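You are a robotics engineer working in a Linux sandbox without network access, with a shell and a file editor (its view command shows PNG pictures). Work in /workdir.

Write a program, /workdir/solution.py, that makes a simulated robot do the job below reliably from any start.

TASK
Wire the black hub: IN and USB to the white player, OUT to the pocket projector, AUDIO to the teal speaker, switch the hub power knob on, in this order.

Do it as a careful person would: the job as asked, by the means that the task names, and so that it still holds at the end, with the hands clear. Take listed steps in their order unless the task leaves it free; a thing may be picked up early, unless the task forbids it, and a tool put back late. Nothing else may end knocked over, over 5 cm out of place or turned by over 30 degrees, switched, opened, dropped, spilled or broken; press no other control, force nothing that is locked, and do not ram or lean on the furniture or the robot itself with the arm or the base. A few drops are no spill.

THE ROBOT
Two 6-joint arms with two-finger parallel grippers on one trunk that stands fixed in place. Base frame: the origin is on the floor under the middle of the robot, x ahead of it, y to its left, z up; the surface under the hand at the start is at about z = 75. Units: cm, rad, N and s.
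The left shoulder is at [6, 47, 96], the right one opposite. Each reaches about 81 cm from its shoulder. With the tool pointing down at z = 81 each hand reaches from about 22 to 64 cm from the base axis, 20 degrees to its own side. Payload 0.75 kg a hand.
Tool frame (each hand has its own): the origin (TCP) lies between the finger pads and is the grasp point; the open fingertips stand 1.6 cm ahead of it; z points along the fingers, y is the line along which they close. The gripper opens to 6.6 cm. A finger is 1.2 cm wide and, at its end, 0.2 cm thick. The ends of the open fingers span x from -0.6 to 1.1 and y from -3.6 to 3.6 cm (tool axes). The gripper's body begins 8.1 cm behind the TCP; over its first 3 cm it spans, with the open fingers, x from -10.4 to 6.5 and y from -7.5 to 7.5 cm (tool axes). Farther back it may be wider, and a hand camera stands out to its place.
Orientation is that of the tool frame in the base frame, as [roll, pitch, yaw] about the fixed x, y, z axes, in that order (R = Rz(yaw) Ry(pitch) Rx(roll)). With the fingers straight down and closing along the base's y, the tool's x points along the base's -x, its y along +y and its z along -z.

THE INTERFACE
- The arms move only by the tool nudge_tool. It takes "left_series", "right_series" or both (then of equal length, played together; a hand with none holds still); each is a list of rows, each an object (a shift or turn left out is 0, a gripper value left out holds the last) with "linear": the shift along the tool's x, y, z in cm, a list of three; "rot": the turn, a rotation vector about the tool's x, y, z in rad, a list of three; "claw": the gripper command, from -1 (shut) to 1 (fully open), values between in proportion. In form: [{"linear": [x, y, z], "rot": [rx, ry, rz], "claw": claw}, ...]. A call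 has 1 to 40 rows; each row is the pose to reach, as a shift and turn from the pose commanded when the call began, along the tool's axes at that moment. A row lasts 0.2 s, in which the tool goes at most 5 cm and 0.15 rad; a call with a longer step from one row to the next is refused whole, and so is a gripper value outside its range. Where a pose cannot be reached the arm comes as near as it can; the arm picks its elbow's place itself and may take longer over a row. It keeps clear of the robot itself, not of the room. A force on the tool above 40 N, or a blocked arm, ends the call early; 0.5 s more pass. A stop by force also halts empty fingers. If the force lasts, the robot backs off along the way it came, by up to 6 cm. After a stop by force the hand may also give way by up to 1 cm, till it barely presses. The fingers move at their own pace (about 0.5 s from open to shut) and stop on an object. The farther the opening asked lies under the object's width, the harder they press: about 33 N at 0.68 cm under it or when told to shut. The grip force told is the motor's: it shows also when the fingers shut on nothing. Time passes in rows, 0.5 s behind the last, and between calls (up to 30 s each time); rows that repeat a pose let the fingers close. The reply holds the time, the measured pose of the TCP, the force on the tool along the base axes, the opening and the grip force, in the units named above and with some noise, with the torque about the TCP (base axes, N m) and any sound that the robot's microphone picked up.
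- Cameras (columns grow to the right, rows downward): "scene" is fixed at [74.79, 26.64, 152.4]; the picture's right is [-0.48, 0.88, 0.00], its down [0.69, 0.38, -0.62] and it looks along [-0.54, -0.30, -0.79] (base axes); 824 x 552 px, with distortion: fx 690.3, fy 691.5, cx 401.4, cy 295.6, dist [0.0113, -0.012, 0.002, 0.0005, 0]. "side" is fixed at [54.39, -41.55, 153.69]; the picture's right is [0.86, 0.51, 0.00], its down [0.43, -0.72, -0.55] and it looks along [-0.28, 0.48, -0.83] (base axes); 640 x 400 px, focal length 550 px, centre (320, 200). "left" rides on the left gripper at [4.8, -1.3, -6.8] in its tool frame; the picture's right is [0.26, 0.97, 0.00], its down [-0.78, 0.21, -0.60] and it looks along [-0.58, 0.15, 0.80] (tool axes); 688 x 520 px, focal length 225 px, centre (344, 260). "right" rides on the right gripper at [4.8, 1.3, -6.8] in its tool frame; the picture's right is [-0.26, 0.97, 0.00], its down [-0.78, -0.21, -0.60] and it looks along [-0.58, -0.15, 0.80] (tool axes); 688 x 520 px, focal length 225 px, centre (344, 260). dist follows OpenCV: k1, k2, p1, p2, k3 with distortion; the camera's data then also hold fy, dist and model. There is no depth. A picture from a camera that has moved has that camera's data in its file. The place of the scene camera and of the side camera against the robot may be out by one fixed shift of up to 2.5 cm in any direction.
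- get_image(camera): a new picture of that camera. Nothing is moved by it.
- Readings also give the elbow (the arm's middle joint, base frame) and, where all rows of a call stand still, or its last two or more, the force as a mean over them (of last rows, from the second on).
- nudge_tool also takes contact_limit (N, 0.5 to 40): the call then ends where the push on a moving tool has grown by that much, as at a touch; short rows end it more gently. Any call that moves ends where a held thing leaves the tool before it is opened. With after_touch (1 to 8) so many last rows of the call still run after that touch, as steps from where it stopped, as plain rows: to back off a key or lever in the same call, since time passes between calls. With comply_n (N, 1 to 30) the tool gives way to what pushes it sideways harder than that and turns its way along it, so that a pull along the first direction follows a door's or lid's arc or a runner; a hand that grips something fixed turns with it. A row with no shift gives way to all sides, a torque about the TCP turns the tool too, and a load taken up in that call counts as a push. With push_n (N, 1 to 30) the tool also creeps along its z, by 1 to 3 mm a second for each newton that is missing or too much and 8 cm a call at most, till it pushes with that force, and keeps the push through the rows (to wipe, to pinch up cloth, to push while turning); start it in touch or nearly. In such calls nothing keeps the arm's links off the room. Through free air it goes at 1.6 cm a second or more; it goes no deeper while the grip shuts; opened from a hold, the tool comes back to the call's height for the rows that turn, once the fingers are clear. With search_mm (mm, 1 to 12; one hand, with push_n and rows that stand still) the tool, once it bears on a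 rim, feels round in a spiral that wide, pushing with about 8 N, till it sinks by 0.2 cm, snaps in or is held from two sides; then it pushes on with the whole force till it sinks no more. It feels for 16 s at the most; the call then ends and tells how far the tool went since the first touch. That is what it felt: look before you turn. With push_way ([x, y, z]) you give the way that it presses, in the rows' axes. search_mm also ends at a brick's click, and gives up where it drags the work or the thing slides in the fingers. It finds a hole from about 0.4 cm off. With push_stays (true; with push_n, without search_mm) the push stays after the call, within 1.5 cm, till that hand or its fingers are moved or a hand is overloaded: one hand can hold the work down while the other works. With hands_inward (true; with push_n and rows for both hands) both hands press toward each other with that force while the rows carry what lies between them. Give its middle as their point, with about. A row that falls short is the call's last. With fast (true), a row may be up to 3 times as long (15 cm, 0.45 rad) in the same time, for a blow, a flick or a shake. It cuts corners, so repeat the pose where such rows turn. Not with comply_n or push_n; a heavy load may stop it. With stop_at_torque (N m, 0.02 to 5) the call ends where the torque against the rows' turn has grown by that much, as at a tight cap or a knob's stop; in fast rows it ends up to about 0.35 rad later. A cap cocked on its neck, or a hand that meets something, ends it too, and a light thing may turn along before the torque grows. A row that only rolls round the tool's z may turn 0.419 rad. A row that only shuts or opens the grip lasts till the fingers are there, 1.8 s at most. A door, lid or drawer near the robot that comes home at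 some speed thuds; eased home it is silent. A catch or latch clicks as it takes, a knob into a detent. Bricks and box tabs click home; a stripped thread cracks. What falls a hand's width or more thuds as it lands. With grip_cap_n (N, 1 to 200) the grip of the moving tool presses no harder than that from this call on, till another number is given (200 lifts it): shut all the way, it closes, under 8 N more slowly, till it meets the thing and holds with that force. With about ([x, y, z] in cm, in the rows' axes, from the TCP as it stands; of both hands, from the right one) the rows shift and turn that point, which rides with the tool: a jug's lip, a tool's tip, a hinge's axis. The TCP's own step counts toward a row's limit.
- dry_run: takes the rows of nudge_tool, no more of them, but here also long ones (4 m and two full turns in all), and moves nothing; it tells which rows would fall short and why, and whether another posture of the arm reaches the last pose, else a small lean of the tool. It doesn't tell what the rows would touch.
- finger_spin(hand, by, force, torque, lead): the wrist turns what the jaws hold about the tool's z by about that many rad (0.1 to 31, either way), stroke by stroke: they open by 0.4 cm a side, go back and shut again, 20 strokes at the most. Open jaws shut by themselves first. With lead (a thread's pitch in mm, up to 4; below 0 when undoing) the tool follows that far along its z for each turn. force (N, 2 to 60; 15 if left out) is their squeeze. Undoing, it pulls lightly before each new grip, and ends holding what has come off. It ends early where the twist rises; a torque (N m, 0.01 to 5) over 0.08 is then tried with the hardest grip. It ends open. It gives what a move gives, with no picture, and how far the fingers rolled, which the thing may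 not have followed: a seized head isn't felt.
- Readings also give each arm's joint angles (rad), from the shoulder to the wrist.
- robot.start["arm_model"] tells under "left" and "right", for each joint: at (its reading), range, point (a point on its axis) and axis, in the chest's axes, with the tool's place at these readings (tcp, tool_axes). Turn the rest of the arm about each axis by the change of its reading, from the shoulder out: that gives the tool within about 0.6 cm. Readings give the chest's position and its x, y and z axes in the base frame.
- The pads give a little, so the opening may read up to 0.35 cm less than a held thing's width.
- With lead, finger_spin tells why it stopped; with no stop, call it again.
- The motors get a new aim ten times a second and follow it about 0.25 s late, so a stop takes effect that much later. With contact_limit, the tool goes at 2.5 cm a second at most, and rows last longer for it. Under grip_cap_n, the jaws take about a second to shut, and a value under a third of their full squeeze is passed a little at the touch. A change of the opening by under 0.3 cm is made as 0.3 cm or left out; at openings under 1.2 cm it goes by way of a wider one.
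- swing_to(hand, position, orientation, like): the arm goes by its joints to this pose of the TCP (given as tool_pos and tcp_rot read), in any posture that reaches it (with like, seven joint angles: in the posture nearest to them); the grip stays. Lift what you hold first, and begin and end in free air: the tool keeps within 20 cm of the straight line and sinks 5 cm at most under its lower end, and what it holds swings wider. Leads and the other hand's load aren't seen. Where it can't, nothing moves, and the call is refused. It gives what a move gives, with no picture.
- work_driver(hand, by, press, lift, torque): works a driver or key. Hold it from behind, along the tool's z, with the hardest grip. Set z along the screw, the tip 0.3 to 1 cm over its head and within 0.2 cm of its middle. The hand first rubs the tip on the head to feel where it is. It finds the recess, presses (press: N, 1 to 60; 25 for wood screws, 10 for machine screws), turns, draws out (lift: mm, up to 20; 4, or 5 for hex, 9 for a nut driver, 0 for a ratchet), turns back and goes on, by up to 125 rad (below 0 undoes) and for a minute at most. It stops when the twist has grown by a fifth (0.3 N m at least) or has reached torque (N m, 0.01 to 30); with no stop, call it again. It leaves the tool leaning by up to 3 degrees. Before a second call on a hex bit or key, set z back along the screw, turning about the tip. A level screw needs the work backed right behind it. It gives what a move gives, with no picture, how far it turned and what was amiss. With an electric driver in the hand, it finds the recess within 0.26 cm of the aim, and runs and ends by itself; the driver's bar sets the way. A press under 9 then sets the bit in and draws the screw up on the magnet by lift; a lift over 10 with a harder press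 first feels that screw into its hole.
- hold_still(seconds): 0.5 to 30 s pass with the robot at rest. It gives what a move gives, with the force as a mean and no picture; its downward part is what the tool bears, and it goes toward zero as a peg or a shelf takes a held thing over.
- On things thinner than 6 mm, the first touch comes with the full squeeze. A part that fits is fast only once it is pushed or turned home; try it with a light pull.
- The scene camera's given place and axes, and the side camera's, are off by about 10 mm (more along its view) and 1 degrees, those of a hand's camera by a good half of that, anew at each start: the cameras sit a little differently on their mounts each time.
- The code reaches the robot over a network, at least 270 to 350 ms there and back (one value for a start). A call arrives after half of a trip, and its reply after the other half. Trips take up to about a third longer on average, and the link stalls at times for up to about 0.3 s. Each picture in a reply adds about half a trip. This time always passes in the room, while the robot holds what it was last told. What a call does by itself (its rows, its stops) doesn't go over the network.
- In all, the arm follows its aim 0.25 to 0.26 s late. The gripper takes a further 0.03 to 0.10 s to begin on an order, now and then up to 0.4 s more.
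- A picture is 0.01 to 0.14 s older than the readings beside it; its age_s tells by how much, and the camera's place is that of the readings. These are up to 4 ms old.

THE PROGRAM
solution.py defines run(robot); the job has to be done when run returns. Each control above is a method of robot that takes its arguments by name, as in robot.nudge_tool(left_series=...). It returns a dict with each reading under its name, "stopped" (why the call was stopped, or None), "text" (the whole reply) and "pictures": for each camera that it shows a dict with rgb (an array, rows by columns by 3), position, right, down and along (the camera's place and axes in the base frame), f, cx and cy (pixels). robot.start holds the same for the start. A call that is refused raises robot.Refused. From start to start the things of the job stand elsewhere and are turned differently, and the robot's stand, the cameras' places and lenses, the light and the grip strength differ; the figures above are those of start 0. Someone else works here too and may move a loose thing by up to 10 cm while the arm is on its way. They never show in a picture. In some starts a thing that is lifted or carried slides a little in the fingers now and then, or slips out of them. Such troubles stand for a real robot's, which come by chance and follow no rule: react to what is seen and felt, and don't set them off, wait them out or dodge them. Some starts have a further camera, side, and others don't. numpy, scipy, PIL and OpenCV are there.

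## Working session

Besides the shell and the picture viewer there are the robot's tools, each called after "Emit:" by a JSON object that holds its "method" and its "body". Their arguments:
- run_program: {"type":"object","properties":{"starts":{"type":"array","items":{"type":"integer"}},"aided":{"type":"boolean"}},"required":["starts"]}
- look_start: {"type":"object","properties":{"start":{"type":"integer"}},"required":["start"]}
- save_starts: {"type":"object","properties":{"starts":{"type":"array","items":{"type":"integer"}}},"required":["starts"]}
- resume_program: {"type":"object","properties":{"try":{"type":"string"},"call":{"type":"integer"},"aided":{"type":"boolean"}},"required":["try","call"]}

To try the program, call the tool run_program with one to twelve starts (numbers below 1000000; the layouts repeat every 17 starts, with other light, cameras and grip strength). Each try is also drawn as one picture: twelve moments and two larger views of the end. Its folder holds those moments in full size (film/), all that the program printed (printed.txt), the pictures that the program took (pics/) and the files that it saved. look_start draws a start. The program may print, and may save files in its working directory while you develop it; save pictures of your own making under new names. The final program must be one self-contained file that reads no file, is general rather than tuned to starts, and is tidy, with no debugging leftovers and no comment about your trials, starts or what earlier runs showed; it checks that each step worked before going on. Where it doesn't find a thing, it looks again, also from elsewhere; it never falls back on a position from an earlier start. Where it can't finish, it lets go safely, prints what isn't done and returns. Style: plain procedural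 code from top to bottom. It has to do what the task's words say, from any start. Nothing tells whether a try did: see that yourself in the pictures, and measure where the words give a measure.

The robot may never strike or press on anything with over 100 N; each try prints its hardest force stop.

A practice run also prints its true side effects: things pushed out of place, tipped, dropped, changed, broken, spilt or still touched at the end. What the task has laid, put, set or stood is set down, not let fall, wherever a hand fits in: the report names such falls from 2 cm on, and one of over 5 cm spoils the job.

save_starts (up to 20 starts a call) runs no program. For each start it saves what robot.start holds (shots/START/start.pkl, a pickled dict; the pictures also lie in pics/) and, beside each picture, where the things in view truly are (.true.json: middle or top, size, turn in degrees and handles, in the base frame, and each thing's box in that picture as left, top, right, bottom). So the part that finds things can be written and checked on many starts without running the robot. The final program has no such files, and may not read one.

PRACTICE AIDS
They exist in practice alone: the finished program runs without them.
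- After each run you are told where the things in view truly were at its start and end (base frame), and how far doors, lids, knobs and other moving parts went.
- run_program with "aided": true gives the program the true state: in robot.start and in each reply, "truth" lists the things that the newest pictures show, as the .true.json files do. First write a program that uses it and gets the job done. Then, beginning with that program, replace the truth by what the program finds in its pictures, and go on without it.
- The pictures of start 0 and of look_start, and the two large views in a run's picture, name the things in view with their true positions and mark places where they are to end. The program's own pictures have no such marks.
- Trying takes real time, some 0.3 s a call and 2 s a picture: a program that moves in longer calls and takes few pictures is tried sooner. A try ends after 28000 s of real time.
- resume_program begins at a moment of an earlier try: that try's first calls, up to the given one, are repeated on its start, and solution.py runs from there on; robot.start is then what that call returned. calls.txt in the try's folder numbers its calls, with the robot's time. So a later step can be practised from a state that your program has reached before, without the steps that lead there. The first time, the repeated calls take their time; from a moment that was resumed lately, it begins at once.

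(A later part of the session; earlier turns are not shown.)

View /workdir/v/a.png

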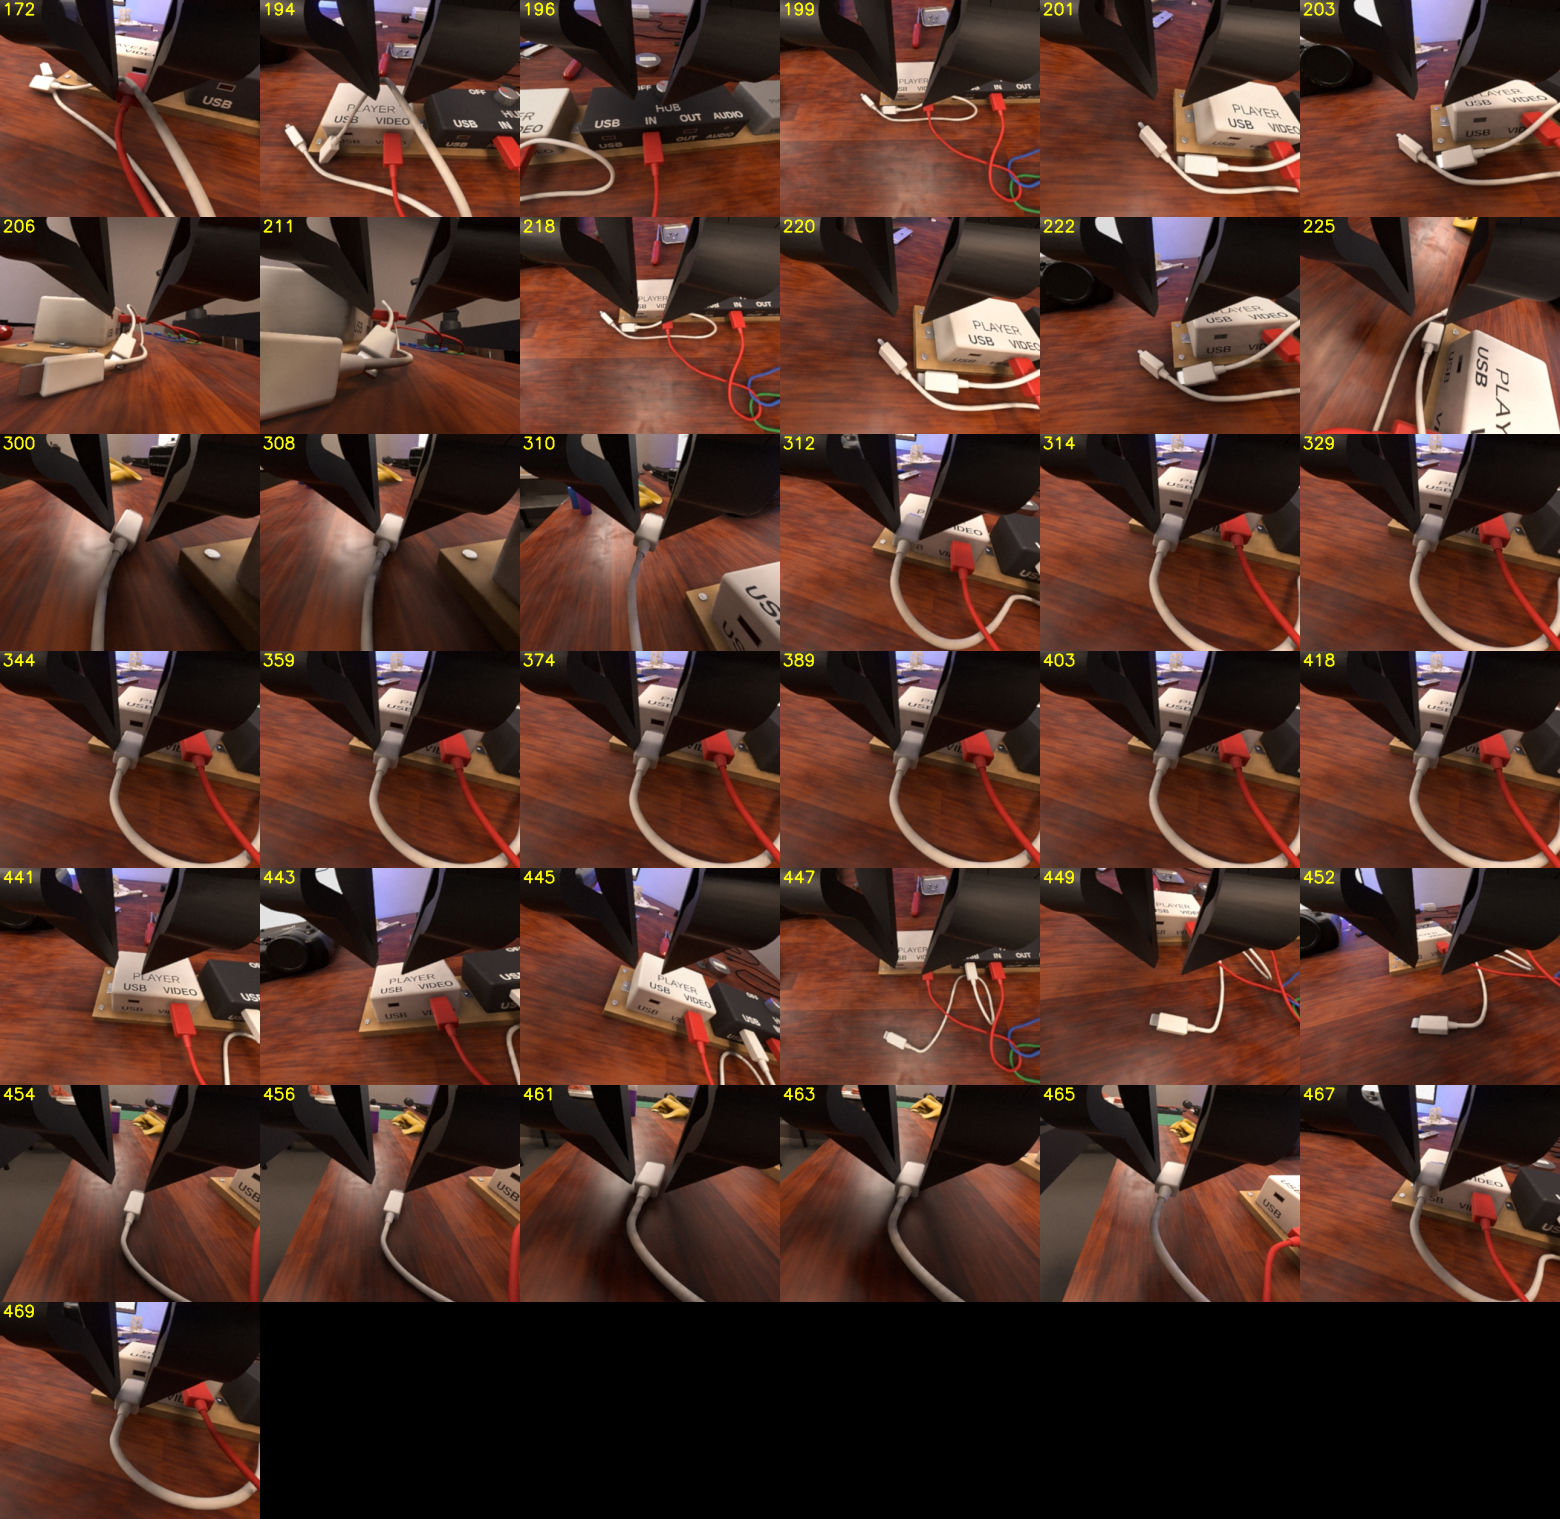

